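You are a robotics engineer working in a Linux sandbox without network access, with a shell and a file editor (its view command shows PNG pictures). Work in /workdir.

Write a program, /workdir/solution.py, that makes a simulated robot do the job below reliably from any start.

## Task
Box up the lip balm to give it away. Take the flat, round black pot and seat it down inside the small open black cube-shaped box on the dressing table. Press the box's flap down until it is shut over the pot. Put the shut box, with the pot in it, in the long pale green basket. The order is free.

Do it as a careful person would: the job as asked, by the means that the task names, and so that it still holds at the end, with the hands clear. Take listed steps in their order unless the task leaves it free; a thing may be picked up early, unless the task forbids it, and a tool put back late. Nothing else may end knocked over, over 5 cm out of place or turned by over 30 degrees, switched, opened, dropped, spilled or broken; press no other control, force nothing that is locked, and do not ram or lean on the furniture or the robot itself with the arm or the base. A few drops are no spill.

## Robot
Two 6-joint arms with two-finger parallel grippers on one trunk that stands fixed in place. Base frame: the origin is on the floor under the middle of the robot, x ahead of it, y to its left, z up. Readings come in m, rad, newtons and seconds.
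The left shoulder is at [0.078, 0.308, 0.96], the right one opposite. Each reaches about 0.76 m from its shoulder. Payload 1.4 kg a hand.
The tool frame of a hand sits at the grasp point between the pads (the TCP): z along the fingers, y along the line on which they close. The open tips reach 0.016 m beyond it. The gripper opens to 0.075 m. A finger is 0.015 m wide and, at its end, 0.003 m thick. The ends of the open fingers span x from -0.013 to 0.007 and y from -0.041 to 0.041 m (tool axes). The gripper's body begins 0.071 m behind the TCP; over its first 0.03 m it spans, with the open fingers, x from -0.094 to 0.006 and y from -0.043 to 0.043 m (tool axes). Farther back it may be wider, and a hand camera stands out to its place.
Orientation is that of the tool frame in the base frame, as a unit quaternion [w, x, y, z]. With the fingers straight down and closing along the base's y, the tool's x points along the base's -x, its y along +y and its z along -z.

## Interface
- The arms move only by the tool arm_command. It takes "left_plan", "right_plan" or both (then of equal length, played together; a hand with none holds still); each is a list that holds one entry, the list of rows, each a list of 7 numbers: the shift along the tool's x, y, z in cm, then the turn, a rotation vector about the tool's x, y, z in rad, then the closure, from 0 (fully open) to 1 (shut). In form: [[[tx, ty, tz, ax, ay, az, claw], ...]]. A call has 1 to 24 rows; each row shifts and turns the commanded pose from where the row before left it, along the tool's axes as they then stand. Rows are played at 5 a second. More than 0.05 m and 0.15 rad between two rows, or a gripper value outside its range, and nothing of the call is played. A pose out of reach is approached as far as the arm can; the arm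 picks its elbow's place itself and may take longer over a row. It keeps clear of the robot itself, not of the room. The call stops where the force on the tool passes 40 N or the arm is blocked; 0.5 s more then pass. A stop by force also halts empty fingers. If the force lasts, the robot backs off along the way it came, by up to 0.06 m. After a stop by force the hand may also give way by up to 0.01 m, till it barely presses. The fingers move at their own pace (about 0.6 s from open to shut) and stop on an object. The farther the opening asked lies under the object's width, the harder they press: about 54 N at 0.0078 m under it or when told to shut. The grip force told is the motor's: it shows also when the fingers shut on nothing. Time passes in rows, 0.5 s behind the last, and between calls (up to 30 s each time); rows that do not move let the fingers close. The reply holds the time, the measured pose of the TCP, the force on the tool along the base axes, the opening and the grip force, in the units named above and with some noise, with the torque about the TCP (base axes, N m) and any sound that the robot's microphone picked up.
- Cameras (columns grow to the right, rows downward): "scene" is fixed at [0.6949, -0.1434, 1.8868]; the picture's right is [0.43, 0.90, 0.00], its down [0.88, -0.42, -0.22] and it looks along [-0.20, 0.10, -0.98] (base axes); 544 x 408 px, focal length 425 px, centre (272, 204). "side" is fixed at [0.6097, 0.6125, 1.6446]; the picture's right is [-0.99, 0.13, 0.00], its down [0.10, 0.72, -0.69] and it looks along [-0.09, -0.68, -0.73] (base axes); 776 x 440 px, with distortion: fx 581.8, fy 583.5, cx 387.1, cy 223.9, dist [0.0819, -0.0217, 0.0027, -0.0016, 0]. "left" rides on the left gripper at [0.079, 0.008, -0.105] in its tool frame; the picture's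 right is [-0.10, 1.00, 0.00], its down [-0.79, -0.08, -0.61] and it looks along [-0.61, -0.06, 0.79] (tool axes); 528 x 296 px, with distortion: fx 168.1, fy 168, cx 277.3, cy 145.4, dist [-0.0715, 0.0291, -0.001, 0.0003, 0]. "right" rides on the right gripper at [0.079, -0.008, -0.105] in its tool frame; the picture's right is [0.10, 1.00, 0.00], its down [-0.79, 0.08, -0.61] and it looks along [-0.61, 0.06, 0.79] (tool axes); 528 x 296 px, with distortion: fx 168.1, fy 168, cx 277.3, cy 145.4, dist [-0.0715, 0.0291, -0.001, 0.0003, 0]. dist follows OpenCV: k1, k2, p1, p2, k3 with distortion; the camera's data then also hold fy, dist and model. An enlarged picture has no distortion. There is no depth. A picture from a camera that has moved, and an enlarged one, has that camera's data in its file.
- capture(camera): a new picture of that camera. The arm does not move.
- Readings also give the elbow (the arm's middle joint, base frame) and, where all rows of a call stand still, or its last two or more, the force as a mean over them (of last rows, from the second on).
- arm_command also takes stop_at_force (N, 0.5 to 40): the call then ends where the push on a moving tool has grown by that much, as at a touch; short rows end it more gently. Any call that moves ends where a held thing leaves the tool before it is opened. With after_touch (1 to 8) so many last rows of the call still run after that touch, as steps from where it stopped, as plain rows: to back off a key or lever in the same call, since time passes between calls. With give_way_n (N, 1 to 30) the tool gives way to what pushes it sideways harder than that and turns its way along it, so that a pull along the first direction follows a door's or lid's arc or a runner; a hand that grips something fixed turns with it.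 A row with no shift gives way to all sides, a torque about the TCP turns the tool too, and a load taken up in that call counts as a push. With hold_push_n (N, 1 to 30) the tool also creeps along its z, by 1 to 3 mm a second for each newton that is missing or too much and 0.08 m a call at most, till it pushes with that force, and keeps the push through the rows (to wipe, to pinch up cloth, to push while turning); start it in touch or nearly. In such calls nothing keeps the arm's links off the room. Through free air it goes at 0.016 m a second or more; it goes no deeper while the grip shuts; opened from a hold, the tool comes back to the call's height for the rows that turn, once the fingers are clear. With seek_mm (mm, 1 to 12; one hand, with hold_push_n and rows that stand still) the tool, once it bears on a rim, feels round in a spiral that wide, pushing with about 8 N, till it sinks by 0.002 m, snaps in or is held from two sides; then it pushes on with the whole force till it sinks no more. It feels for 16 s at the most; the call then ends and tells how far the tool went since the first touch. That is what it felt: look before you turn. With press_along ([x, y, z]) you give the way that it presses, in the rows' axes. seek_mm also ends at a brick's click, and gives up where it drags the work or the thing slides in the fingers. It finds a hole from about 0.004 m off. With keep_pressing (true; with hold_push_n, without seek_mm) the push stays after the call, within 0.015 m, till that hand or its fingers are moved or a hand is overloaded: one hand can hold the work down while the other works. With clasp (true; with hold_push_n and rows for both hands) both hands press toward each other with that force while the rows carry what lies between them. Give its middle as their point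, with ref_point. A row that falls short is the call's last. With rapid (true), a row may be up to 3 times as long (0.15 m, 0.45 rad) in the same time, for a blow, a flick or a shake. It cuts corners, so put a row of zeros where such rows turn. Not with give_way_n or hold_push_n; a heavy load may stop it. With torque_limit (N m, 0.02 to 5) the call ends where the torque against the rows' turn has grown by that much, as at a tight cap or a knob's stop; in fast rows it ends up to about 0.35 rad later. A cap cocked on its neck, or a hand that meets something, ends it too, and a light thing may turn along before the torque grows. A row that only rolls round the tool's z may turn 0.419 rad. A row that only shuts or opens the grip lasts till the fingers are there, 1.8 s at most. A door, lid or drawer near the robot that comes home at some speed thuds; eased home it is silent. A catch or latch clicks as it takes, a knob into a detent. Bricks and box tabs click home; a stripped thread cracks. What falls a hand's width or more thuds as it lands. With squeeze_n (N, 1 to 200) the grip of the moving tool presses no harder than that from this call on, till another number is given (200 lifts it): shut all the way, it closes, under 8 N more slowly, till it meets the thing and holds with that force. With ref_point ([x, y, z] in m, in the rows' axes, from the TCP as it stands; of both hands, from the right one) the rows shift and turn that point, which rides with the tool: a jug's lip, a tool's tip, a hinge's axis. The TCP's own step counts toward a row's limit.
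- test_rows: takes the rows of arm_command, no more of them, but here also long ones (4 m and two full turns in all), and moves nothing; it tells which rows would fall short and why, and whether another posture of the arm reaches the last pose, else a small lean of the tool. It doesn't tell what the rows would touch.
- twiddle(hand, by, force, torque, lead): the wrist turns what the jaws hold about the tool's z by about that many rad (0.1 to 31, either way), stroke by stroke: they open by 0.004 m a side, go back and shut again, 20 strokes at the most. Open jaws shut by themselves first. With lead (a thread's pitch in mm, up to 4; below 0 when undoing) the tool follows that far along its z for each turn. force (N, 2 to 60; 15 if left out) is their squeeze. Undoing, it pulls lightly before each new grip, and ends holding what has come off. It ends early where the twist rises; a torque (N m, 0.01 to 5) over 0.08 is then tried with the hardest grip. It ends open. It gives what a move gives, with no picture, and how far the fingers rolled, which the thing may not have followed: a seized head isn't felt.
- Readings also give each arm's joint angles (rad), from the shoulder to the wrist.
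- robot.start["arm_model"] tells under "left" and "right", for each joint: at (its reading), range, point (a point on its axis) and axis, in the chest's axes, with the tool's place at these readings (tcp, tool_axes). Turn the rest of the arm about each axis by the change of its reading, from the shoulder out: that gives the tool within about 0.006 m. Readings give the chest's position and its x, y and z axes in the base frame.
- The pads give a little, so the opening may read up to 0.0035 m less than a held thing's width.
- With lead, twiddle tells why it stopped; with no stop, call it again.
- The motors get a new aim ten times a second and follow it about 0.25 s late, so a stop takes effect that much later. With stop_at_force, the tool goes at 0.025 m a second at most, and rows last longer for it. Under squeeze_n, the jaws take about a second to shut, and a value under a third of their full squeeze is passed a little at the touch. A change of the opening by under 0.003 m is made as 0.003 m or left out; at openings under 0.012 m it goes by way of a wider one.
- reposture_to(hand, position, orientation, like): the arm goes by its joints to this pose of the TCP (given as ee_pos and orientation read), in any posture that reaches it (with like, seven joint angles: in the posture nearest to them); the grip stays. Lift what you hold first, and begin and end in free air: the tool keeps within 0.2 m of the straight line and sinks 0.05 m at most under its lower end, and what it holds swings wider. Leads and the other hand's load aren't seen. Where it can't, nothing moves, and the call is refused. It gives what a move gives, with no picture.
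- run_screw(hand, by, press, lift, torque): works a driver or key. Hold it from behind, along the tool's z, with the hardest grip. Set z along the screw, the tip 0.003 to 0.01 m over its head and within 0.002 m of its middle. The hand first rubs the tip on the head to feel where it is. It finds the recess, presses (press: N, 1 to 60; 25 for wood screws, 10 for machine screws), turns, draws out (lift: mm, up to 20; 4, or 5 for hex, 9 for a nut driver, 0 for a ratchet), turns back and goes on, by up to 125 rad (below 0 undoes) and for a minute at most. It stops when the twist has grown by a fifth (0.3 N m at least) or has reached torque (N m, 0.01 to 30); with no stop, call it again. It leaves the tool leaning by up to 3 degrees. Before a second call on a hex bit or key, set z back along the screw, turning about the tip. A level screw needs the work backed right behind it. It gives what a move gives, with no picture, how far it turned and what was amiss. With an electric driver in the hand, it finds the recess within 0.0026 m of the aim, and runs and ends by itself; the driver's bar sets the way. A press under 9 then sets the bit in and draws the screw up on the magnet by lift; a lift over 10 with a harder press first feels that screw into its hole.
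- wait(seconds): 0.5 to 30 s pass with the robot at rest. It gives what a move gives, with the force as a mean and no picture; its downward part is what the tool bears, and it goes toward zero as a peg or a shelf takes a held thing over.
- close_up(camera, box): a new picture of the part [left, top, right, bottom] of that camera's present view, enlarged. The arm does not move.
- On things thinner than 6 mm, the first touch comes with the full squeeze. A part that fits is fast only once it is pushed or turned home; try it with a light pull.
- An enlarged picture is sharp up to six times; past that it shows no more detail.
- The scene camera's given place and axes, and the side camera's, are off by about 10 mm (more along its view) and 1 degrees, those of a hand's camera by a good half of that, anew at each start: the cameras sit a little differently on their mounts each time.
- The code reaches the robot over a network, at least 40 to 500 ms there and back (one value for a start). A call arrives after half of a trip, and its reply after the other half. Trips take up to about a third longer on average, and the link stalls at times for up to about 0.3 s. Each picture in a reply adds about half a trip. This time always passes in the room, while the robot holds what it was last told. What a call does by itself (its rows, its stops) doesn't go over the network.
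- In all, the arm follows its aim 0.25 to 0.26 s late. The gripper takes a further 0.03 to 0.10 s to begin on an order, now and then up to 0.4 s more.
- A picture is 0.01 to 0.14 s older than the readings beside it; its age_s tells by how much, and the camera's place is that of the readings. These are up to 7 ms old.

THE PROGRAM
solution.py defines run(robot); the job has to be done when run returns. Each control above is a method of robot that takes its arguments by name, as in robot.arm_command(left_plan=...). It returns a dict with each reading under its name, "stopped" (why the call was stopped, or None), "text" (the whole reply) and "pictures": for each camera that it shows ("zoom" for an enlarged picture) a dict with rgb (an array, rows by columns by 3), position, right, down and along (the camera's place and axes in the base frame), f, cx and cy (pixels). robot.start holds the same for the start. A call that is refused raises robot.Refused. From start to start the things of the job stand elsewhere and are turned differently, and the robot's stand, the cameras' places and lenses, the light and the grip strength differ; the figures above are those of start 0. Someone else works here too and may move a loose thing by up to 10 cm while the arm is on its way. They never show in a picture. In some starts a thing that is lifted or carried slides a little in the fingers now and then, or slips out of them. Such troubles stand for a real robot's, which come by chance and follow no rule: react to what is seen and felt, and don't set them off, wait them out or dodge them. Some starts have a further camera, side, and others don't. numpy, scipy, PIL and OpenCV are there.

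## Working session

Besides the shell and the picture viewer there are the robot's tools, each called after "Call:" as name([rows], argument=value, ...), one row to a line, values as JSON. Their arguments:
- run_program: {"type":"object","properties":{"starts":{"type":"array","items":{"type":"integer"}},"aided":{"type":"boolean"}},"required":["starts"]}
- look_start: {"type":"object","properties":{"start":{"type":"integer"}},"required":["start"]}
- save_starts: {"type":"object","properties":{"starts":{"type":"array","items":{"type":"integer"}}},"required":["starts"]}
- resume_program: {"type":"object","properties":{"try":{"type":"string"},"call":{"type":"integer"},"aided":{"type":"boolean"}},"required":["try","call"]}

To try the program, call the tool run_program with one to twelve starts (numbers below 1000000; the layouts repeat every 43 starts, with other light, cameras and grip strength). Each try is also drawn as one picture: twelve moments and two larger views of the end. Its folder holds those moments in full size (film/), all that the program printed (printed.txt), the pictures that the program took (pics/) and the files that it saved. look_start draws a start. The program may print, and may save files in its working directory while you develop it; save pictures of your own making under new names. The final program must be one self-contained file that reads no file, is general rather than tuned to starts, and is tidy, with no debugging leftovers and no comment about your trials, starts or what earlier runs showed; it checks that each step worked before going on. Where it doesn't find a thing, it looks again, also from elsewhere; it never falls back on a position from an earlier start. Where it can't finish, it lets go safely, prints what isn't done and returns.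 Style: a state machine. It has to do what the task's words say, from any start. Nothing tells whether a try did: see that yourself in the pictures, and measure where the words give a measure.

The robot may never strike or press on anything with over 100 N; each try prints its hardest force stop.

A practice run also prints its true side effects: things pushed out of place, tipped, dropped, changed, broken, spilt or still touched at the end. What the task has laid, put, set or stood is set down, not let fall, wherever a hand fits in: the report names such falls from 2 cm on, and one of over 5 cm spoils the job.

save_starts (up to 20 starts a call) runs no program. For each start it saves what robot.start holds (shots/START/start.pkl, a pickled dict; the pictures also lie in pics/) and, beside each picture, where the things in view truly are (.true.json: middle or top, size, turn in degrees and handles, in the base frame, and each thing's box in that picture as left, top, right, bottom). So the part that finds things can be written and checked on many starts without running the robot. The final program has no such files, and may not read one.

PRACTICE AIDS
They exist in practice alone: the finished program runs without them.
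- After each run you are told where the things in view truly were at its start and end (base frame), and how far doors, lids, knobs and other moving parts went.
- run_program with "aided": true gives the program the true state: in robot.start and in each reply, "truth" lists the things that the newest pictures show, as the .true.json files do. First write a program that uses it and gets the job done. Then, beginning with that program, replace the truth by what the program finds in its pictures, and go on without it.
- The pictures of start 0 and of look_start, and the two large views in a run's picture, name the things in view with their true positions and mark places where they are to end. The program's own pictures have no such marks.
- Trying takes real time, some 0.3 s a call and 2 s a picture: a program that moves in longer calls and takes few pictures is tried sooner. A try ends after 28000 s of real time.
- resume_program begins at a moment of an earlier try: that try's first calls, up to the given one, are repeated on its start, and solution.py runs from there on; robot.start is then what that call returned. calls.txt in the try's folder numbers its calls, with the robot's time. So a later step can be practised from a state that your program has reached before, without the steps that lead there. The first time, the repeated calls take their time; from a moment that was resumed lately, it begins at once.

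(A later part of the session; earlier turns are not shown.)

```bash
cd /workdir; ls; wc -l src/*; cat mk.sh; cat src/10_geom.py src/20_vision.py
```

```text
build.sh
cal0.py
cal1.py
ds.py
dump.py
ed.py
fit0.py
fits.pkl
kin.py
lay.py
lib0.py
lib1.py
m.py
mk.sh
mock.py
mont.py
pick.py
pics
rect.py
runs
shots
solution.py
solution_025.py
src
src_015
src_017
src_018
src_020
src_022
src_025
start0
t_1045.py
t_160.py
t_bad.py
t_bare.py
t_bask.py
t_bk.py
t_bk2.py
t_dbg.py
t_dbg2.py
t_fit.py
t_flap4.py
t_hand.py
t_hand2.py
t_held.py
t_held2.py
t_held3.py
t_held4.py
t_held5.py
t_held6.py
t_hinge.py
t_id.py
t_id2.py
t_id3.py
t_id4.py
t_iou.py
t_lid.py
t_lid2.py
t_ly.py
t_ly2.py
t_ly3.py
t_mc.py
t_plan.py
t_pot.py
t_pot2.py
t_seam.py
t_show.py
t_slid.py
t_survey.py
t_w.py
tp.sh
tr.sh
v
   209 src/10_geom.py
   195 src/20_vision.py
   229 src/30_arm.py
    88 src/40_survey.py
   201 src/45_table.py
   295 src/50_plan.py
   533 src/60_job.py
    21 src/x_dev.py
    15 src/x_drop.py
    75 src/x_exp1.py
    51 src/x_exp2.py
    42 src/x_exp3.py
    16 src/x_exp4.py
    97 src/x_log.py
    34 src/x_util.py
  2101 total
#!/bin/bash
cd /workdir; ./build.sh 10_geom.py 20_vision.py 30_arm.py 40_survey.py 45_table.py 50_plan.py 60_job.py "$@" && python3 -c "import solution"
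"""Box up the lip balm: pot into the box, flap shut, box into the green basket.

The scene camera gives a map of the table. Each hand camera ties its arm to that
map at the thing to be handled. A planner picks the hand, the grip and the way,
and a state machine (class Job) runs the steps and checks each one.
Poses are 4 x 4 matrices; lengths are in metres and angles in radians.
"""
from collections import namedtuple
from contextlib import suppress
from functools import partial
from itertools import compress

import cv2
import numpy as np
from scipy.ndimage import map_coordinates
from scipy.spatial.transform import Rotation

TABLE = 0.75
POT_RADIUS, POT_HEIGHT, POT_SEAM = 0.0185, 0.027, 0.0165
BOX_HALF, BOX_HEIGHT, FLAP_LENGTH = 0.0216, 0.0416, 0.0435
POT_WIDTH, BOX_WIDTH, WALL_WIDTH = 2 * POT_RADIUS, 2 * BOX_HALF, 0.001
FLAP_OPEN = np.radians(105)
BASKET_HEIGHT, BASKET_FLOOR = 0.056, 0.002
GREEN_HALF, WHITE_HALF = np.array([0.1275, 0.0415]), np.array([0.128, 0.088])
FULL_OPENING = 0.075


class Trouble(Exception):
    """A step did not work out; the job is surveyed anew."""


class Awkward(Trouble):
    """A step cannot be done with the box standing as it does."""


class Unseen(Trouble):
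    """A picture does not show the thing sought."""


class Unclear(Unseen):
    """A picture shows something there, but too poorly to go by."""


class Slipped(Trouble):
    """The load has left the fingers."""


# ------------------------------------------------------------------ geometry

def turn(axis, angle):
    """Rotation matrices about axis 0, 1 or 2, for any array of angles."""
    angle = np.asarray(angle, float)
    i, j = (axis + 1) % 3, (axis + 2) % 3
    R = np.zeros(angle.shape + (3, 3))
    R[..., axis, axis] = 1
    R[..., i, i] = R[..., j, j] = np.cos(angle)
    R[..., j, i], R[..., i, j] = np.sin(angle), -np.sin(angle)
    return R


def frame(R, p):
    p = np.asarray(p, float)
    T = np.zeros(np.broadcast_shapes(R.shape[:-2], p.shape[:-1]) + (4, 4))
    T[..., :3, :3], T[..., :3, 3], T[..., 3, 3] = R, p, 1
    return T


def upright(x, y, z, yaw):
    return frame(turn(2, yaw), np.stack(np.broadcast_arrays(x, y, z), -1))


def moved(T, shift):
    return frame(T[..., :3, :3], T[..., :3, 3] + shift)


def raised(T, height):
    return moved(T, [0, 0, height])


def inverse(T):
    R = np.swapaxes(T[..., :3, :3], -1, -2)
    return frame(R, -(R @ T[..., :3, 3:])[..., 0])


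def carry(T, points):
    """Points (n x 3) of the frame T, seen from outside it."""
    return points @ np.swapaxes(T[..., :3, :3], -1, -2) + T[..., None, :3, 3]


def from_step(step):
    return frame(Rotation.from_rotvec(step[3:6]).as_matrix(), step[:3])


def to_step(T):
    return np.r_[T[:3, 3], Rotation.from_matrix(T[:3, :3]).as_rotvec()]


def yaw_of(T):
    return np.arctan2(T[..., 1, 0], T[..., 0, 0])


def tilt_of(T):
    return np.arccos(np.clip(T[..., 2, 2], -1, 1))


def wrap(angle, period=2 * np.pi):
    return (angle + period / 2) % period - period / 2


def tool_axes(heading, pitch):
    """Fingers leaning from straight down toward `heading`, closing level."""
    return turn(2, heading) @ turn(1, -np.asarray(pitch)) @ np.diag([-1.0, 1, -1])


def straight(start, end, step=0.01):
    """Poses along the straight line after `start`, up to `end`."""
    change = to_step(inverse(start) @ end)
    count = int(max(np.linalg.norm(change[:3]) / step, np.linalg.norm(change[3:]) / 0.07)) + 1
    return np.array([start @ from_step(change * (i + 1) / count) for i in range(count)])


def grid(*axes):
    return [a.ravel() for a in np.meshgrid(*axes, indexing="ij")]


def corners(x, y, z):
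    return np.stack(grid(x, y, z), 1).astype(float)


def slopes(function, x, step=1e-5):
    """A function's value at x and its Jacobian there."""
    value = function(x)
    return value, np.stack([(function(x + d) - value) / step for d in np.eye(len(x)) * step], 1)


# -------------------------------------------------------------------- shapes
# A shape is a list of convex parts. Glossy faces look pale when seen at a glancing angle,
# so flat parts have a normal and round ones an axis. The box's hinge lies on its +x side.

Part = namedtuple("Part", "points normal axis", defaults=[None, None])
UP = np.array([0, 0, 1.0])
QUARTERS = upright(0, 0, 0, np.arange(4) * np.pi / 2)
HINGE = np.array([0.0211, 0, BOX_HEIGHT])
# Sections of a finger: z, front x, back x, inner and outer y beyond half the opening.
FINGER = np.array([[16, 6.6, -4, 0.1, 2.8], [13, 6.8, -8.5, 0, 3.3], [-11, 6.8, -27.2, 0.4, 7.5],
                   [-38, 7.1, -54.1, 2.7, 18.5], [-62, 7.1, -94, 2.7, 28]]) / 1000
FINGERTIP = np.array([0.0068, 0, 0.016])


def flap_axes(angle):
    """From the hinge along the flap, and out of its outer face."""
    return (np.array([-np.cos(angle), 0, np.sin(angle)]),
            np.array([np.sin(angle), 0, np.cos(angle)]))


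def box_shape(angle):
    sides = [-BOX_HALF, BOX_HALF]
    wall = corners([BOX_HALF], sides, [0, BOX_HEIGHT - 0.0005])
    parts = [Part(wall @ R.T, R[:, 0]) for R in turn(2, np.arange(4) * np.pi / 2)]
    parts.append(Part(corners(sides, sides, [BOX_HEIGHT - 0.0005]), -UP if angle < 0.1 else None))
    along, out = flap_axes(angle)
    flap = HINGE + corners([-0.001, FLAP_LENGTH], sides, [-0.0004, 0.0004]) @ np.array(
        [along, [0, 1, 0], out])
    return parts + [Part(flap, out), Part(flap, -out)]


def pot_level(tip):
    """How high the pot's middle is when it rests tipped over by this angle."""
    return POT_RADIUS * abs(np.sin(tip)) + POT_HEIGHT / 2 * abs(np.cos(tip))


def pot_frame(tip):
    """The frame of the pot's base when it rests tipped over toward +x."""
    return frame(turn(1, tip), pot_level(tip) * UP) @ upright(0, 0, -POT_HEIGHT / 2, 0)


def pot_shape(tip):
    rim, own = turn(2, np.arange(40) * np.pi / 20)[:, :, 0], pot_frame(tip)
    rings = [(0.0018, 0), (0.0006, 0.0012), (0, POT_SEAM), (0, POT_HEIGHT - 0.0012), (0.001, POT_HEIGHT)]
    rings, axis = [carry(own, rim * (POT_RADIUS - less) + z * UP) for less, z in rings], own[:3, 2]
    return [Part(np.vstack(rings), axis=axis), Part(np.vstack(rings[-2:]), axis), Part(np.vstack(rings[:2]), -axis)]


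def basket_shape(_=None):
    bend = turn(2, np.radians([0, 30, 60, 90]))[:, :2, 0] * 0.012
    rings = [(0.009, 0), (0, BASKET_HEIGHT - 0.004), (0.001, BASKET_HEIGHT)]
    return [Part(np.array([[*(sign * (GREEN_HALF - less - 0.012 + step)), z] for less, z in rings
                           for sign in corners([-1, 1], [-1, 1], [0])[:, :2] for step in bend]))]


def finger_sections(opening, side):
    return np.array([corners([front, back], [side * (opening / 2 + inner), side * (opening / 2 + outer)], [z])
                     for z, front, back, inner, outer in FINGER])


def finger_shape(opening, roots=False):
    spans = [(0, 3), (2, 4), (3, 5)][:3 if roots else 2]
    return [Part(np.vstack(finger_sections(opening, side)[a:b])) for side in (-1, 1) for a, b in spans]


def gripper_shape(opening):
    body = Part(corners([-0.094, 0.004], [-0.05, 0.05], [-0.09, -0.056]))
    return finger_shape(opening, roots=True) + [body]


def placed(T, shape):
    return [Part(carry(T, part.points)) for part in shape]


# -------------------------------------------------------------------- vision

Fit = namedtuple("Fit", "pose angle doubt hits share detail", defaults=[0])
NO_FIT = Fit(None, 0, None, 0, 0)
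DARK_FACING = 0.45


def camera_pose(picture):
    axes = np.array([picture["right"], picture["down"], picture["along"]]).T
    return frame(Rotation.from_matrix(axes).as_matrix(), picture["position"])


def painted(size, polygons):
    mask = np.zeros(size, "u1")
    for polygon in polygons:
        cv2.fillConvexPoly(mask, np.round(polygon * 8).astype("i4"), 1, shift=3)
    return mask


class View:
    """A picture without distortion, in which the things sought are dark."""

    def __init__(self, picture, pose):
        self.rgb, self.pose = picture["rgb"], pose
        self.f, self.centre = picture["f"], np.array([picture["cx"], picture["cy"]]) - 0.5
        self.tone = cv2.GaussianBlur(self.rgb.astype("f").mean(2), (0, 0), 0.6)
        self.light = np.percentile(self.tone, 75)
        self.covered = np.zeros(self.tone.shape, "u1")

    def project(self, points):
        local = (points - self.pose[:3, 3]) @ self.pose[:3, :3]
        return self.centre + self.f * local[..., :2] / np.maximum(local[..., 2:], 0.01)

    def on_level(self, pixels, z):
        """Where the rays through these pixels meet the level z."""
        flat = (np.asarray(pixels, float) - self.centre) / self.f
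        rays = flat @ self.pose[:3, :2].T + self.pose[:3, 2]
        return self.pose[:3, 3] + rays * (z - self.pose[2, 3]) / rays[..., 2:]

    def sample(self, image, pixels, outside=np.nan):
        pixels = pixels.astype("f")
        return cv2.remap(image, pixels[..., 0], pixels[..., 1], cv2.INTER_LINEAR, borderValue=outside)

    def hull(self, points):
        """The outline of convex points: their order, its corners and outward normals."""
        pixels = self.project(points)
        order = cv2.convexHull(pixels.astype("f"), returnPoints=False)[:, 0]
        sides = pixels[np.roll(order, -1)] - pixels[order]
        return order, pixels[order], sides[:, ::-1] * [1, -1] / (np.hypot(*sides.T)[:, None] + 1e-9)

    def mask(self, parts):
        return painted(self.tone.shape, [self.hull(part.points)[1] for part in parts])

    def cover(self, parts, margin):
        """Leave out of account where these parts lie in the picture."""
        self.covered |= cv2.dilate(self.mask(parts), np.ones((2 * margin + 1,) * 2, "u1"))

    def darkness(self):
        return np.clip((0.5 - self.tone / self.light) / 0.2, 0, 1).astype("f")

    def overlap(self, parts):
        """How well these parts coincide with a dark patch, from 0 to 1."""
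        whole = self.mask(parts)
        width = int(np.sqrt(whole.sum()) / 3) | 1
        inside, around = whole > self.covered, cv2.dilate(whole, np.ones((width, width))) > (whole | self.covered)
        if not inside.any() or not around.any():
            return 0
        dark = self.tone < 0.3 * np.median(self.tone[inside]) + 0.45 * np.median(self.tone[around])
        return dark[inside].sum() / (inside.sum() + dark[around].sum())

    def shades(self, points):
        """How light the picture is at those of the points that show; the table is about 1."""
        pixels = self.project(points)[None]
        return self.sample(self.tone, pixels, 0)[self.sample(self.covered, pixels, 1) == 0] / self.light


def facing(part, eye):
    """How squarely a part faces an eye: 1 for full on, 0 for edge on."""
    sight = eye - part.points.mean(0)
    sight = sight / np.linalg.norm(sight)
    if part.axis is not None:
        return np.linalg.norm(np.cross(part.axis, sight))
    return 1 if part.normal is None else part.normal @ sight


def outline(view, shape, pose):
    """Points on the shape's free outline, as weights of its corners; their normals; and how many of
    them should show. A glancing part may look dark or pale, so its inner or its outer edge shows."""
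    eye = carry(inverse(pose), view.pose[None, :3, 3])[0]
    points = carry(pose, np.vstack([part.points for part in shape]))
    firsts = np.cumsum([0] + [len(part.points) for part in shape])
    seen = [(first, facing(part, eye) > DARK_FACING, *view.hull(points[first:last]))
            for part, first, last in zip(shape, firsts, firsts[1:]) if facing(part, eye) > 0.1]
    weights, normals, due = [], [], 0
    for first, sure, order, hull, out in seen:
        lengths = np.hypot(*(np.roll(hull, -1, 0) - hull).T)
        ends = np.cumsum(lengths)
        run = np.arange(2, ends[-1], max(3, ends[-1] / 150))
        side = np.searchsorted(ends, run)
        left = ((ends[side] - run) / lengths[side])[:, None]
        own = np.eye(len(points))[first + order]
        weight = left * own[side] + (1 - left) * np.roll(own, -1, 0)[side]
        beyond = view.project(weight @ points) + 3.5 * out[side]
        free = view.sample(view.covered, beyond[None], 1)[0] == 0
        for other, dark, _, other_hull, other_out in seen:
            if other != first:
                clear = ((beyond[:, None] - other_hull) * other_out).sum(2).max(1) > 2.5
                free, sure = (free & clear, sure) if dark else (free, sure & clear)
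        weights.append(weight[free])
        normals.append(out[side][free])
        due += (free.sum() + (free & sure).sum()) / 2
    return np.vstack(weights), np.vstack(normals), due


def find_edges(view, pixels, normals, reach):
    """How far along each normal the picture turns from dark to light, and whether it does."""
    steps = np.arange(-reach - 5, reach + 5.01, 0.5)
    rays = pixels[:, None] + normals[:, None] * steps[:, None]
    sideways = (normals[:, ::-1] * [1, -1])[:, None]
    profile = sum(view.sample(view.tone, rays + k * sideways) for k in (-1, 0, 1)) / 3
    i = np.arange(10, len(steps) - 10)
    rise = np.nan_to_num((profile[:, i + 2] - profile[:, i - 2]) / (profile[:, i - 5] + 25), nan=-1)
    best = i[(rise * np.exp(-0.5 * (steps[i] / reach) ** 2)).argmax(1)]
    window = np.nan_to_num(np.take_along_axis(profile, best[:, None] + np.arange(-9, 10), 1))
    dark, light = window[:, :3].mean(1), window[:, -3:].mean(1)
    lit = (window[:, 3:-3] - dark[:, None]) / np.maximum(light - dark, 1)[:, None]
    fine = 3 - (lit.sum(1) - (lit[:, 0] + lit[:, -1]) / 2) / 2
    return steps[best] + fine + 0.25, (light > 1.4 * dark + 8) & (abs(fine) < 1) & (window.min(1) > 0)


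def match(view, shape, pose, spread, scales=(1,)):
    """Slide the shape over the picture to where it is dark inside and light around."""
    dark = np.clip(np.log(0.6 * view.light / (view.tone + 1)) / 2, 0, 1)
    dark = np.where(view.covered, 0.4, dark).astype("f")
    eye, best = view.pose[:3, 3], (-np.inf, pose)
    sure = [facing(part, carry(inverse(pose), eye[None])[0]) > DARK_FACING for part in shape]
    for scale in scales:
        trial = moved(pose, (pose[:3, 3] - eye) * (scale - 1))
        hulls = [np.clip(view.hull(part.points)[1], -500, 1300) for part in placed(trial, shape)]
        low = np.vstack(hulls).min(0).astype(int) - 10
        size = np.vstack(hulls).max(0).astype(int) + 11 - low
        whole = painted(size[::-1], [hull - low for hull in hulls])
        inside = painted(size[::-1], [hull - low for hull in compress(hulls, sure)])
        around = cv2.dilate(whole, np.ones((15, 15), "u1")) - whole
        pattern = inside / max(inside.sum(), 1) - around / around.sum()
        pixel = max((trial[:3, 3] - eye) @ view.pose[:3, 2], 0.03) / view.f
        reach = int(3 * spread / pixel)
        window = cv2.warpAffine(dark, np.c_[np.eye(2), reach - low], (size + 2 * reach).tolist(), borderValue=0.4)
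        scores = cv2.matchTemplate(window, pattern.astype("f"), cv2.TM_CCORR)
        shifts = (np.indices(scores.shape)[::-1].transpose(1, 2, 0) - reach) * pixel
        scores = scores - 0.03 * (shifts ** 2).sum(2) / spread ** 2
        peak = np.unravel_index(scores.argmax(), scores.shape)
        if scores[peak] > best[0]:
            best = scores[peak], moved(trial, view.pose[:3, :2] @ shifts[peak])
    return best


def fit(view, shape_at, pose, angle, spread, reaches=(10, 5, 2.5, 2.5)):
    """Lay a shape's outline on the picture's edges. `spread` tells how freely the pose
    (shift and turn in its own axes) and the shape's one free measure may change."""
    spread, x = np.array(spread, float), np.zeros(7)
    shape = shape_at(angle)
    rest = np.vstack([part.points for part in shape])

    def pixels_at(x):
        points = rest if x[6] == 0 else np.vstack([part.points for part in shape_at(angle + x[6])])
        return view.project(carry(pose @ from_step(x), weights @ points))

    for reach in reaches:
        weights, normals, due = outline(view, shape_at(angle + x[6]), pose @ from_step(x))
        if len(weights) < 12:
            return NO_FIT
        start = pixels_at(x)
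        offsets, clear = find_edges(view, start, normals, reach)
        for scale in (reach, reach / 2, reach / 4, reach / 5):
            miss, J = slopes(lambda x: ((pixels_at(x) - start) * normals).sum(1) - offsets, x)
            trust = clear / (1 + (miss / scale) ** 2) ** 2
            certainty = J.T * trust @ J + np.diag(spread ** -2)
            x = x - np.linalg.solve(certainty, J.T @ (trust * miss) + x / spread ** 2)
    hits = int((clear & (abs(miss) < 0.9)).sum())
    return Fit(pose @ from_step(x), angle + x[6], np.linalg.inv(certainty)[:6, :6], hits, hits / due)


def close_up(robot, camera, pose, point, span):
    """A view about `span` high around a point, by a camera at `pose`."""
    lens = robot.start["pictures"][camera]
    size = np.array(lens["rgb"].shape[1::-1])
    local = carry(inverse(pose), np.array([point]))[0]
    local[2] = max(local[2], 0.03)
    half = size / 2 * np.clip(span * lens["f"] / local[2] / size[1], 1 / 6, 0.98)
    middle = np.clip([lens["cx"], lens["cy"]] + lens["f"] * local[:2] / local[2], half, size - half)
    box = [int(v) for v in np.r_[middle - half, middle + half]]
    return View(robot.close_up(camera=camera, box=box)["pictures"]["zoom"], pose)
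```

```bash
cd /workdir; cat src/30_arm.py src/40_survey.py
```

```text
# ----------------------------------------------------------------------- arm

UPPER_ARM, FOREARM, FOREARM_BEND = 0.264, np.hypot(0.245, 0.06), np.arctan2(0.06, 0.245)
WRIST_TO_TCP = np.array([0.044, 0, 0.1663])
JOINT_LOW = np.array([-2.58, -1.535, 0.035, -1.535, 0.035, -2.059])
JOINT_HIGH = np.array([3.01, 2.059, 3.054, 1.535, 3.106, 2.059])
ROW_UNITS = np.array([100, 100, 100, 1, 1, 1])
ROW_GRAIN = np.array([100, 100, 100, 1000, 1000, 1000])
# How far each joint trails its command, going down and going up.
JOINT_LAG = np.array([[-4, -14, -12, -8, -5, -5], [4, 14, 6, 8, 5, 5]]) / 1000
SHOULDER = np.eye(6)[1]
HOP = np.array([0.042, 0.042, 0.042, 0.02, 0.015, 0.01, 0.005, 0, 0, 0])
PARKED = np.array([-0.8, 0.1, 1.72, 1.32, np.pi / 2, 0])


class Arm:
    """One arm with its gripper and camera, moved in the map's frame.

    `error` holds six joint offsets and a shift that turn the readings into the
    true pose on the map; a Kalman filter learns them from what the camera sees."""

    def __init__(self, robot, name):
        self.robot, self.name = robot, name
        self.side = 1 if name == "left" else -1
        self.base = np.array(robot.start["chest position"]) + [0.06, 0.3 * self.side, 0]
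        self.read(robot.start)
        self.aim = self.forward(self.q)
        self.lead, self.hopping = np.zeros(6), False
        self.closure, self.clicked = 0.0, False
        self.mount = inverse(self.aim) @ camera_pose(robot.start["pictures"][name])
        self.calibrated = False
        self.forget()

    def forget(self):
        self.error, self.seen_at = np.zeros(9), None
        self.doubt = np.diag([0.015, 0.02, 0.02, 0.03, 0.03, 0.03, 0.022, 0.022, 0.004]) ** 2

    def read(self, reply):
        self.opening = reply[self.name + "_grip_width"]
        self.q = np.array(reply[self.name + "_joint angles"])[[0, 1, 3, 4, 5, 6]]
        axes = Rotation.from_quat(np.roll(reply[self.name + "_orientation"], -1)).as_matrix()
        self.sharpen(frame(axes, reply[self.name + "_ee_pos"]))

    def sharpen(self, pose):
        """Refine the joint angles with a reading of the tool's pose, which is steadier."""
        weight = np.array([10, 10, 10, 1, 1, 1])
        miss, J = slopes(lambda q: to_step(inverse(pose) @ self.forward(q)) * weight, self.q)
        self.q = self.q - np.linalg.solve(J.T @ J + np.eye(6), J.T @ miss)

    def forward(self, q):
        q = np.moveaxis(q, -1, 0)
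        R = turn(2, -self.side * q[0])
        p = self.base + R @ [0.02, 0, 0]
        for angle, link in ((q[1], [0, 0, UPPER_ARM]), (q[2] - np.pi / 2, [0.245, 0, 0.06]),
                            (q[3] - np.pi / 2, [0, 0, -0.074])):
            R = R @ turn(1, angle)
            p = p + R @ link
        R = R @ turn(0, self.side * (q[4] - np.pi / 2)) @ turn(2, self.side * q[5]) @ tool_axes(0, 0)
        return frame(R, p + R @ WRIST_TO_TCP)

    def backward(self, T):
        """Joint angles for poses, and the room (m) left to the arm's limits; below 0 is out of reach."""
        R = T[..., :3, :3]
        wrist = T[..., :3, 3] - R @ WRIST_TO_TCP - self.base
        swing = np.arctan2(wrist[..., 1], wrist[..., 0])
        M = turn(2, -swing) @ R @ tool_axes(0, 0)
        tilt = np.arctan2(M[..., 0, 2], M[..., 2, 2])
        out = np.hypot(wrist[..., 0], wrist[..., 1]) - 0.02 + 0.074 * np.sin(tilt)
        up = wrist[..., 2] + 0.074 * np.cos(tilt)
        span = np.hypot(out, up)
        bend = np.arccos(np.clip((span ** 2 - UPPER_ARM ** 2 - FOREARM ** 2) / (2 * UPPER_ARM * FOREARM), -1, 1))
        shoulder = np.arctan2(out, up) - np.arctan2(FOREARM * np.sin(bend), UPPER_ARM + FOREARM * np.cos(bend))
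        elbow = bend + FOREARM_BEND
        q = np.stack([-self.side * swing, shoulder, elbow, tilt + np.pi - shoulder - elbow,
                      np.pi / 2 - self.side * np.arcsin(np.clip(M[..., 1, 2], -1, 1)),
                      self.side * np.arctan2(M[..., 1, 0], M[..., 1, 1])], -1)
        slack = np.minimum(q - JOINT_LOW, JOINT_HIGH - q).min(-1)
        return q, np.minimum(UPPER_ARM + FOREARM - 0.003 - span, 0.2 * (slack - 0.05))

    def pose_at(self, q, error=None):
        error = self.error if error is None else error
        return moved(self.forward(q + error[:6]), error[6:])

    def joints_for(self, T):
        q, room = self.backward(moved(T, -self.error[6:]))
        return q - self.error[:6], room

    def bearing(self, places):
        return np.arctan2(places[..., 1] - self.base[1], places[..., 0] - self.base[0])

    def above(self, T, height):
        """A higher pose, leaning a little more so that it stays within reach."""
        swing = turn(2, self.bearing(T[..., :3, 3]))
        lean = swing @ turn(1, -1.1 * height) @ np.swapaxes(swing, -1, -2)
        return frame(lean @ T[..., :3, :3], T[..., :3, 3] + [0, 0, height])

    @property
    def pose(self):
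        return self.pose_at(self.q)

    def command(self, aims, **options):
        """Send tool poses, as the arm itself reckons them, row by row."""
        for first in range(0, len(aims), 24):
            rows = []
            for aim in aims[first:first + 24]:
                row = np.round(to_step(inverse(self.aim) @ aim) * ROW_UNITS * ROW_GRAIN) / ROW_GRAIN
                rows.append([*row.tolist(), self.closure])
                self.aim = self.aim @ from_step(row / ROW_UNITS)
            reply = self.robot.arm_command(**{self.name + "_plan": [rows]}, **options)
            self.read(reply)
            self.clicked |= "click" in reply["text"]
            if reply["stopped"]:
                self.aim, self.lead, self.hopping = self.forward(self.q), np.zeros(6), False
                kind = Slipped if "left the tool" in reply["stopped"] else Trouble
                raise kind(f"the {self.name} arm was stopped: {reply['stopped']}")

    def run_joints(self, goals, **options):
        """Go through joint angles, leading each moving joint by what it trails."""
        rows, last = [], self.q
        for goal in goals:
            change = goal - last
            self.lead = np.where(abs(change) < 3e-4, self.lead, np.where(change > 0, JOINT_LAG[1], JOINT_LAG[0]))
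            travel = np.linalg.norm(self.forward(goal)[:3, 3] - self.forward(last)[:3, 3])
            count = int(max(abs(change).sum() / 0.16, travel / 0.03)) + 1
            rows += [last + change * (i + 1) / count + self.lead for i in range(count)]
            last = goal
        aims, previous = [], self.aim
        for aim in self.forward(np.array(rows)):
            step = to_step(inverse(previous) @ aim)
            too_long = np.linalg.norm(step[:3]) > 0.048 or np.linalg.norm(step[3:]) > 0.145
            aims += list(straight(previous, aim, 0.03)) if too_long else [aim]
            previous = aim
        self.command(aims + [previous] * 2, **options)
        self.lead, self.hopping = rows[-1] - self.q, False

    def follow(self, poses):
        goals, room = self.joints_for(poses)
        if room.min() < -0.003:
            raise Trouble(f"a pose is out of the {self.name} arm's reach")
        self.run_joints(goals)

    def descend(self, goal):
        """Get over the goal early, then come straight down onto it."""
        height = self.pose[2, 3] - goal[2, 3]
        self.follow(np.array([self.above(goal, h) for h in np.linspace(0.8 * height, 0, int(abs(height) / 0.007) + 2)]))

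    def rise(self, height, slant=0):
        """Go up, with this sideways shift for each metre, or as nearly so as the reach allows."""
        way = [moved(self.above(self.pose, h), h * slant) for h in np.arange(0.01, height + 0.005, 0.01)]
        goals, room = self.joints_for(np.array(way))
        self.run_joints(goals if room.min() > -0.003 else [self.q - SHOULDER * height / 0.55])

    def steer(self, point, target):
        """The change of shoulder and wrist that brings a point of the tool onto a target."""
        now, J = slopes(lambda q: carry(self.pose_at(q), point[None])[0], self.q)
        change = np.zeros(6)
        change[[1, 3, 4]] = np.linalg.solve(J[:, [1, 3, 4]], target - now)
        return change

    def aim_joints(self, aims):
        self.command(list(self.forward(np.array(aims))))
        self.lead = aims[-1] - self.q

    def settle(self, point, target, within, tries, short=0):
        """Bring a point of the tool to where `short` more of the shoulder takes it onto a target.
        Small steps stick, so the hand hops and lands anew, aiming off by part of its last miss.
        Returns whether it stood right already."""
        for count in range(tries):
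            miss = self.steer(point, target) - SHOULDER * short
            if 0.2 * abs(miss[3:5]).max() < within and abs(miss[1]) < 0.0045:
                return count == 0
            aim = self.q + (self.lead + 0.65 * miss if self.hopping else SHOULDER * JOINT_LAG[1] + miss)
            self.aim_joints([aim - SHOULDER * up for up in HOP])
            self.hopping = True
        return False

    def dip(self, angle):
        """Lower the hand by the shoulder alone, which keeps the wrist as it is."""
        self.aim_joints([self.q + self.lead + SHOULDER * angle * part for part in (0.35, 0.7, 1, 1, 1)])

    def grip(self, opening, squeeze=200):
        """Set the fingers and wait till they stand still."""
        self.closure = float(np.clip(1 - opening / FULL_OPENING, 0, 1))
        for _ in range(5):
            before = self.opening
            self.command([self.aim] * 6, squeeze_n=squeeze)
            if min(abs(self.opening - before), abs(self.opening - opening)) < 0.001:
                break

    def view(self, point, span):
        """A close-up of a point, both in the tool's frame."""
        view = close_up(self.robot, self.name, self.mount, point, span)
        view.cover(gripper_shape(self.opening + 0.001), 3)
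        return view

    def view_map(self, point, span):
        """A close-up of a point, both in the map's frame."""
        view = self.view(carry(inverse(self.pose), np.array([point]))[0], span)
        view.pose = self.pose @ self.mount
        return view

    def calibrate(self):
        """Find how the camera really sits, from the open fingers against a light ground."""
        view = close_up(self.robot, self.name, self.mount, [-0.008, 0, -0.003], 0.1)
        shape = finger_shape(self.opening)
        guesses = [match(view, shape, np.eye(4), 0.02, [scale])[1] for scale in (0.88, 0.94, 1, 1.06, 1.12)]
        view.cover([Part(np.vstack(finger_sections(self.opening, side)[3:])) for side in (-1, 1)], 3)
        from_camera = placed(inverse(self.mount), shape)
        found = max((fit(view, lambda _: from_camera, pose @ self.mount, 0, [0.02] * 3 + [0.007] * 3 + [1e-6])
                     for pose in guesses), key=lambda found: found.hits)
        if found.share > 0.55:
            self.mount = self.mount @ inverse(found.pose) @ self.mount
            self.calibrated = True

    def learn(self, found, pose, spread):
        """Square a thing's pose in the tool's frame with its pose on the map, known to
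        `spread`. Returns its bettered pose, or None if the two cannot be squared."""
        if self.seen_at is not None:
            change = abs(self.q - self.seen_at)
            self.doubt += np.diag(np.r_[0.002 + 0.03 * change, [0.0005 + 0.008 * change[:3].sum()] * 3]) ** 2
        self.seen_at = self.q
        miss, J = slopes(lambda e: to_step(inverse(pose) @ self.pose_at(self.q, e) @ found.pose), self.error)
        mapped = np.diag(spread) ** 2
        gain = np.linalg.inv(J @ self.doubt @ J.T + found.doubt + np.diag([0.0002] * 3 + [0.008] * 3) ** 2 + mapped)
        if miss @ gain @ miss > 50:
            return None
        self.error = self.error - self.doubt @ J.T @ gain @ miss
        self.doubt = self.doubt - self.doubt @ J.T @ gain @ J @ self.doubt
        return pose @ from_step(mapped @ gain @ miss)


# -------------------------------------------------------------------- survey

CELL, MAP_LOW, MAP_HIGH = 0.004, np.array([0.3, -0.7]), np.array([1.0, 0.6])
CELLS = np.stack(np.meshgrid(*map(np.arange, MAP_LOW, MAP_HIGH, [CELL] * 2), indexing="ij"), -1)


def from_above(view, image, z):
    """A picture laid out on the map's cells at the level z."""
    return view.sample(image, view.project(np.dstack([CELLS, np.full(CELLS.shape[:2], z)])), 0)


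def patches(mask):
    """The outlines of a mask's patches, the largest first."""
    found = cv2.findContours(mask.astype("u1"), cv2.RETR_EXTERNAL, cv2.CHAIN_APPROX_NONE)[0]
    return sorted((outline[:, 0] for outline in found), key=cv2.contourArea, reverse=True)


def distances(mask):
    """Each cell's distance from a mask, below 0 inside it."""
    outside, inside = (cv2.distanceTransform(m.astype("u1"), cv2.DIST_L2, 5) for m in (mask == 0, mask != 0))
    return np.where(mask, 0.5 - inside, np.minimum(outside, 200) - 0.5) * CELL


def look_up(field, points):
    """A field over the map's cells, read at any points."""
    cells = np.moveaxis((points[..., :2] - MAP_LOW) / CELL, -1, 0)
    return map_coordinates(field, cells, order=1, mode="nearest")


def roughness(view):
    """How fast the brightness changes, against what grain and soft shadows make."""
    level = np.log(cv2.GaussianBlur(view.tone, (0, 0), 0.9) + 8)
    change = np.hypot(*np.gradient(level))
    return change / (0.012 + 2.5 * np.median(change[view.tone > np.percentile(view.tone, 60)]))


def greenness(view, blur):
    """How much greener each pixel is than the light ones mostly are."""
    red, green, blue = np.log(cv2.GaussianBlur(view.rgb.astype("f"), (0, 0), blur) + 8).transpose(2, 0, 1)
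    tint = green - 0.65 * red - 0.35 * blue
    return (tint - np.median(tint[view.tone > np.percentile(view.tone, 60)])) * (view.darkness() < 0.5)


def table_top(view):
    """How far each cell lies beyond the table's front edge, where floor turns to light top."""
    light = from_above(view, ((greenness(view, 1.2) > -0.07) & (view.darkness() == 0)).astype("f"), TABLE)
    ys = np.linspace(-0.4, 0.4, 100)
    xs, leans = grid(np.arange(0.35, 0.8, 0.002), np.linspace(-0.08, 0.08, 17))
    lines = np.stack(np.broadcast_arrays(xs[:, None] + leans[:, None] * ys, ys), -1)
    steps = sum(look_up(light, lines + [d, 0]) - look_up(light, lines - [d, 0]) for d in (0.003, 0.01, 0.025))
    best = steps.mean(1).argmax()
    return CELLS @ [1, -leans[best]] - xs[best]


def find_rectangle(field, half, bands):
    """Where a rectangle fits a field best. Each band (from, to, weight) runs along its sides."""
    offsets = np.stack(np.meshgrid(*[np.arange(-45, 46) * CELL] * 2, indexing="ij"), -1)
    best = -np.inf, None
    for yaw in np.radians(np.arange(0, 180, 2)):
        beyond = (abs(offsets @ turn(2, yaw)[:2, :2]) - half).max(-1)
        masks = [((beyond > low) & (beyond < high), weight) for low, high, weight in bands]
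        scores = cv2.filter2D(field, -1, sum(mask * weight / mask.sum() for mask, weight in masks))
        if scores.max() > best[0]:
            best = scores.max(), upright(*CELLS.reshape(-1, 2)[scores.argmax()], TABLE, yaw)
    return best


def find_green_basket(view, top):
    tint = np.clip(from_above(view, greenness(view, 1.2), TABLE + 0.04), -0.02, 0.06) * top
    without_holes = cv2.morphologyEx(tint, cv2.MORPH_CLOSE, cv2.getStructuringElement(cv2.MORPH_ELLIPSE, (17, 17)))
    return find_rectangle(without_holes, GREEN_HALF, [(-1, 0, 1), (0, 0.02, -1)])


def find_white_basket(view, top):
    slots = np.clip(from_above(view, roughness(view), TABLE + 0.03), 0, 4) * top
    return find_rectangle(slots, WHITE_HALF, [(-0.018, 0.002, 1), (0.006, 0.02, -0.5), (-0.05, -0.022, -0.5)])


def dark_spots(view, top):
    """Places on the table where something small and black stands."""
    dark = (from_above(view, view.darkness() * (1 - view.covered), TABLE + 0.025) > 0.25).astype("u1")
    without_glints = cv2.morphologyEx(dark, cv2.MORPH_CLOSE, np.ones((3, 3)))
    for patch in patches(cv2.morphologyEx(without_glints, cv2.MORPH_OPEN, np.ones((5, 5)))):
        middle, size, _ = cv2.minAreaRect(patch)
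        if 0.018 < min(size) * CELL and max(size) * CELL < 0.11 and top[round(middle[1]), round(middle[0])]:
            yield np.r_[MAP_LOW + CELL * np.array(middle[::-1]), TABLE]
```

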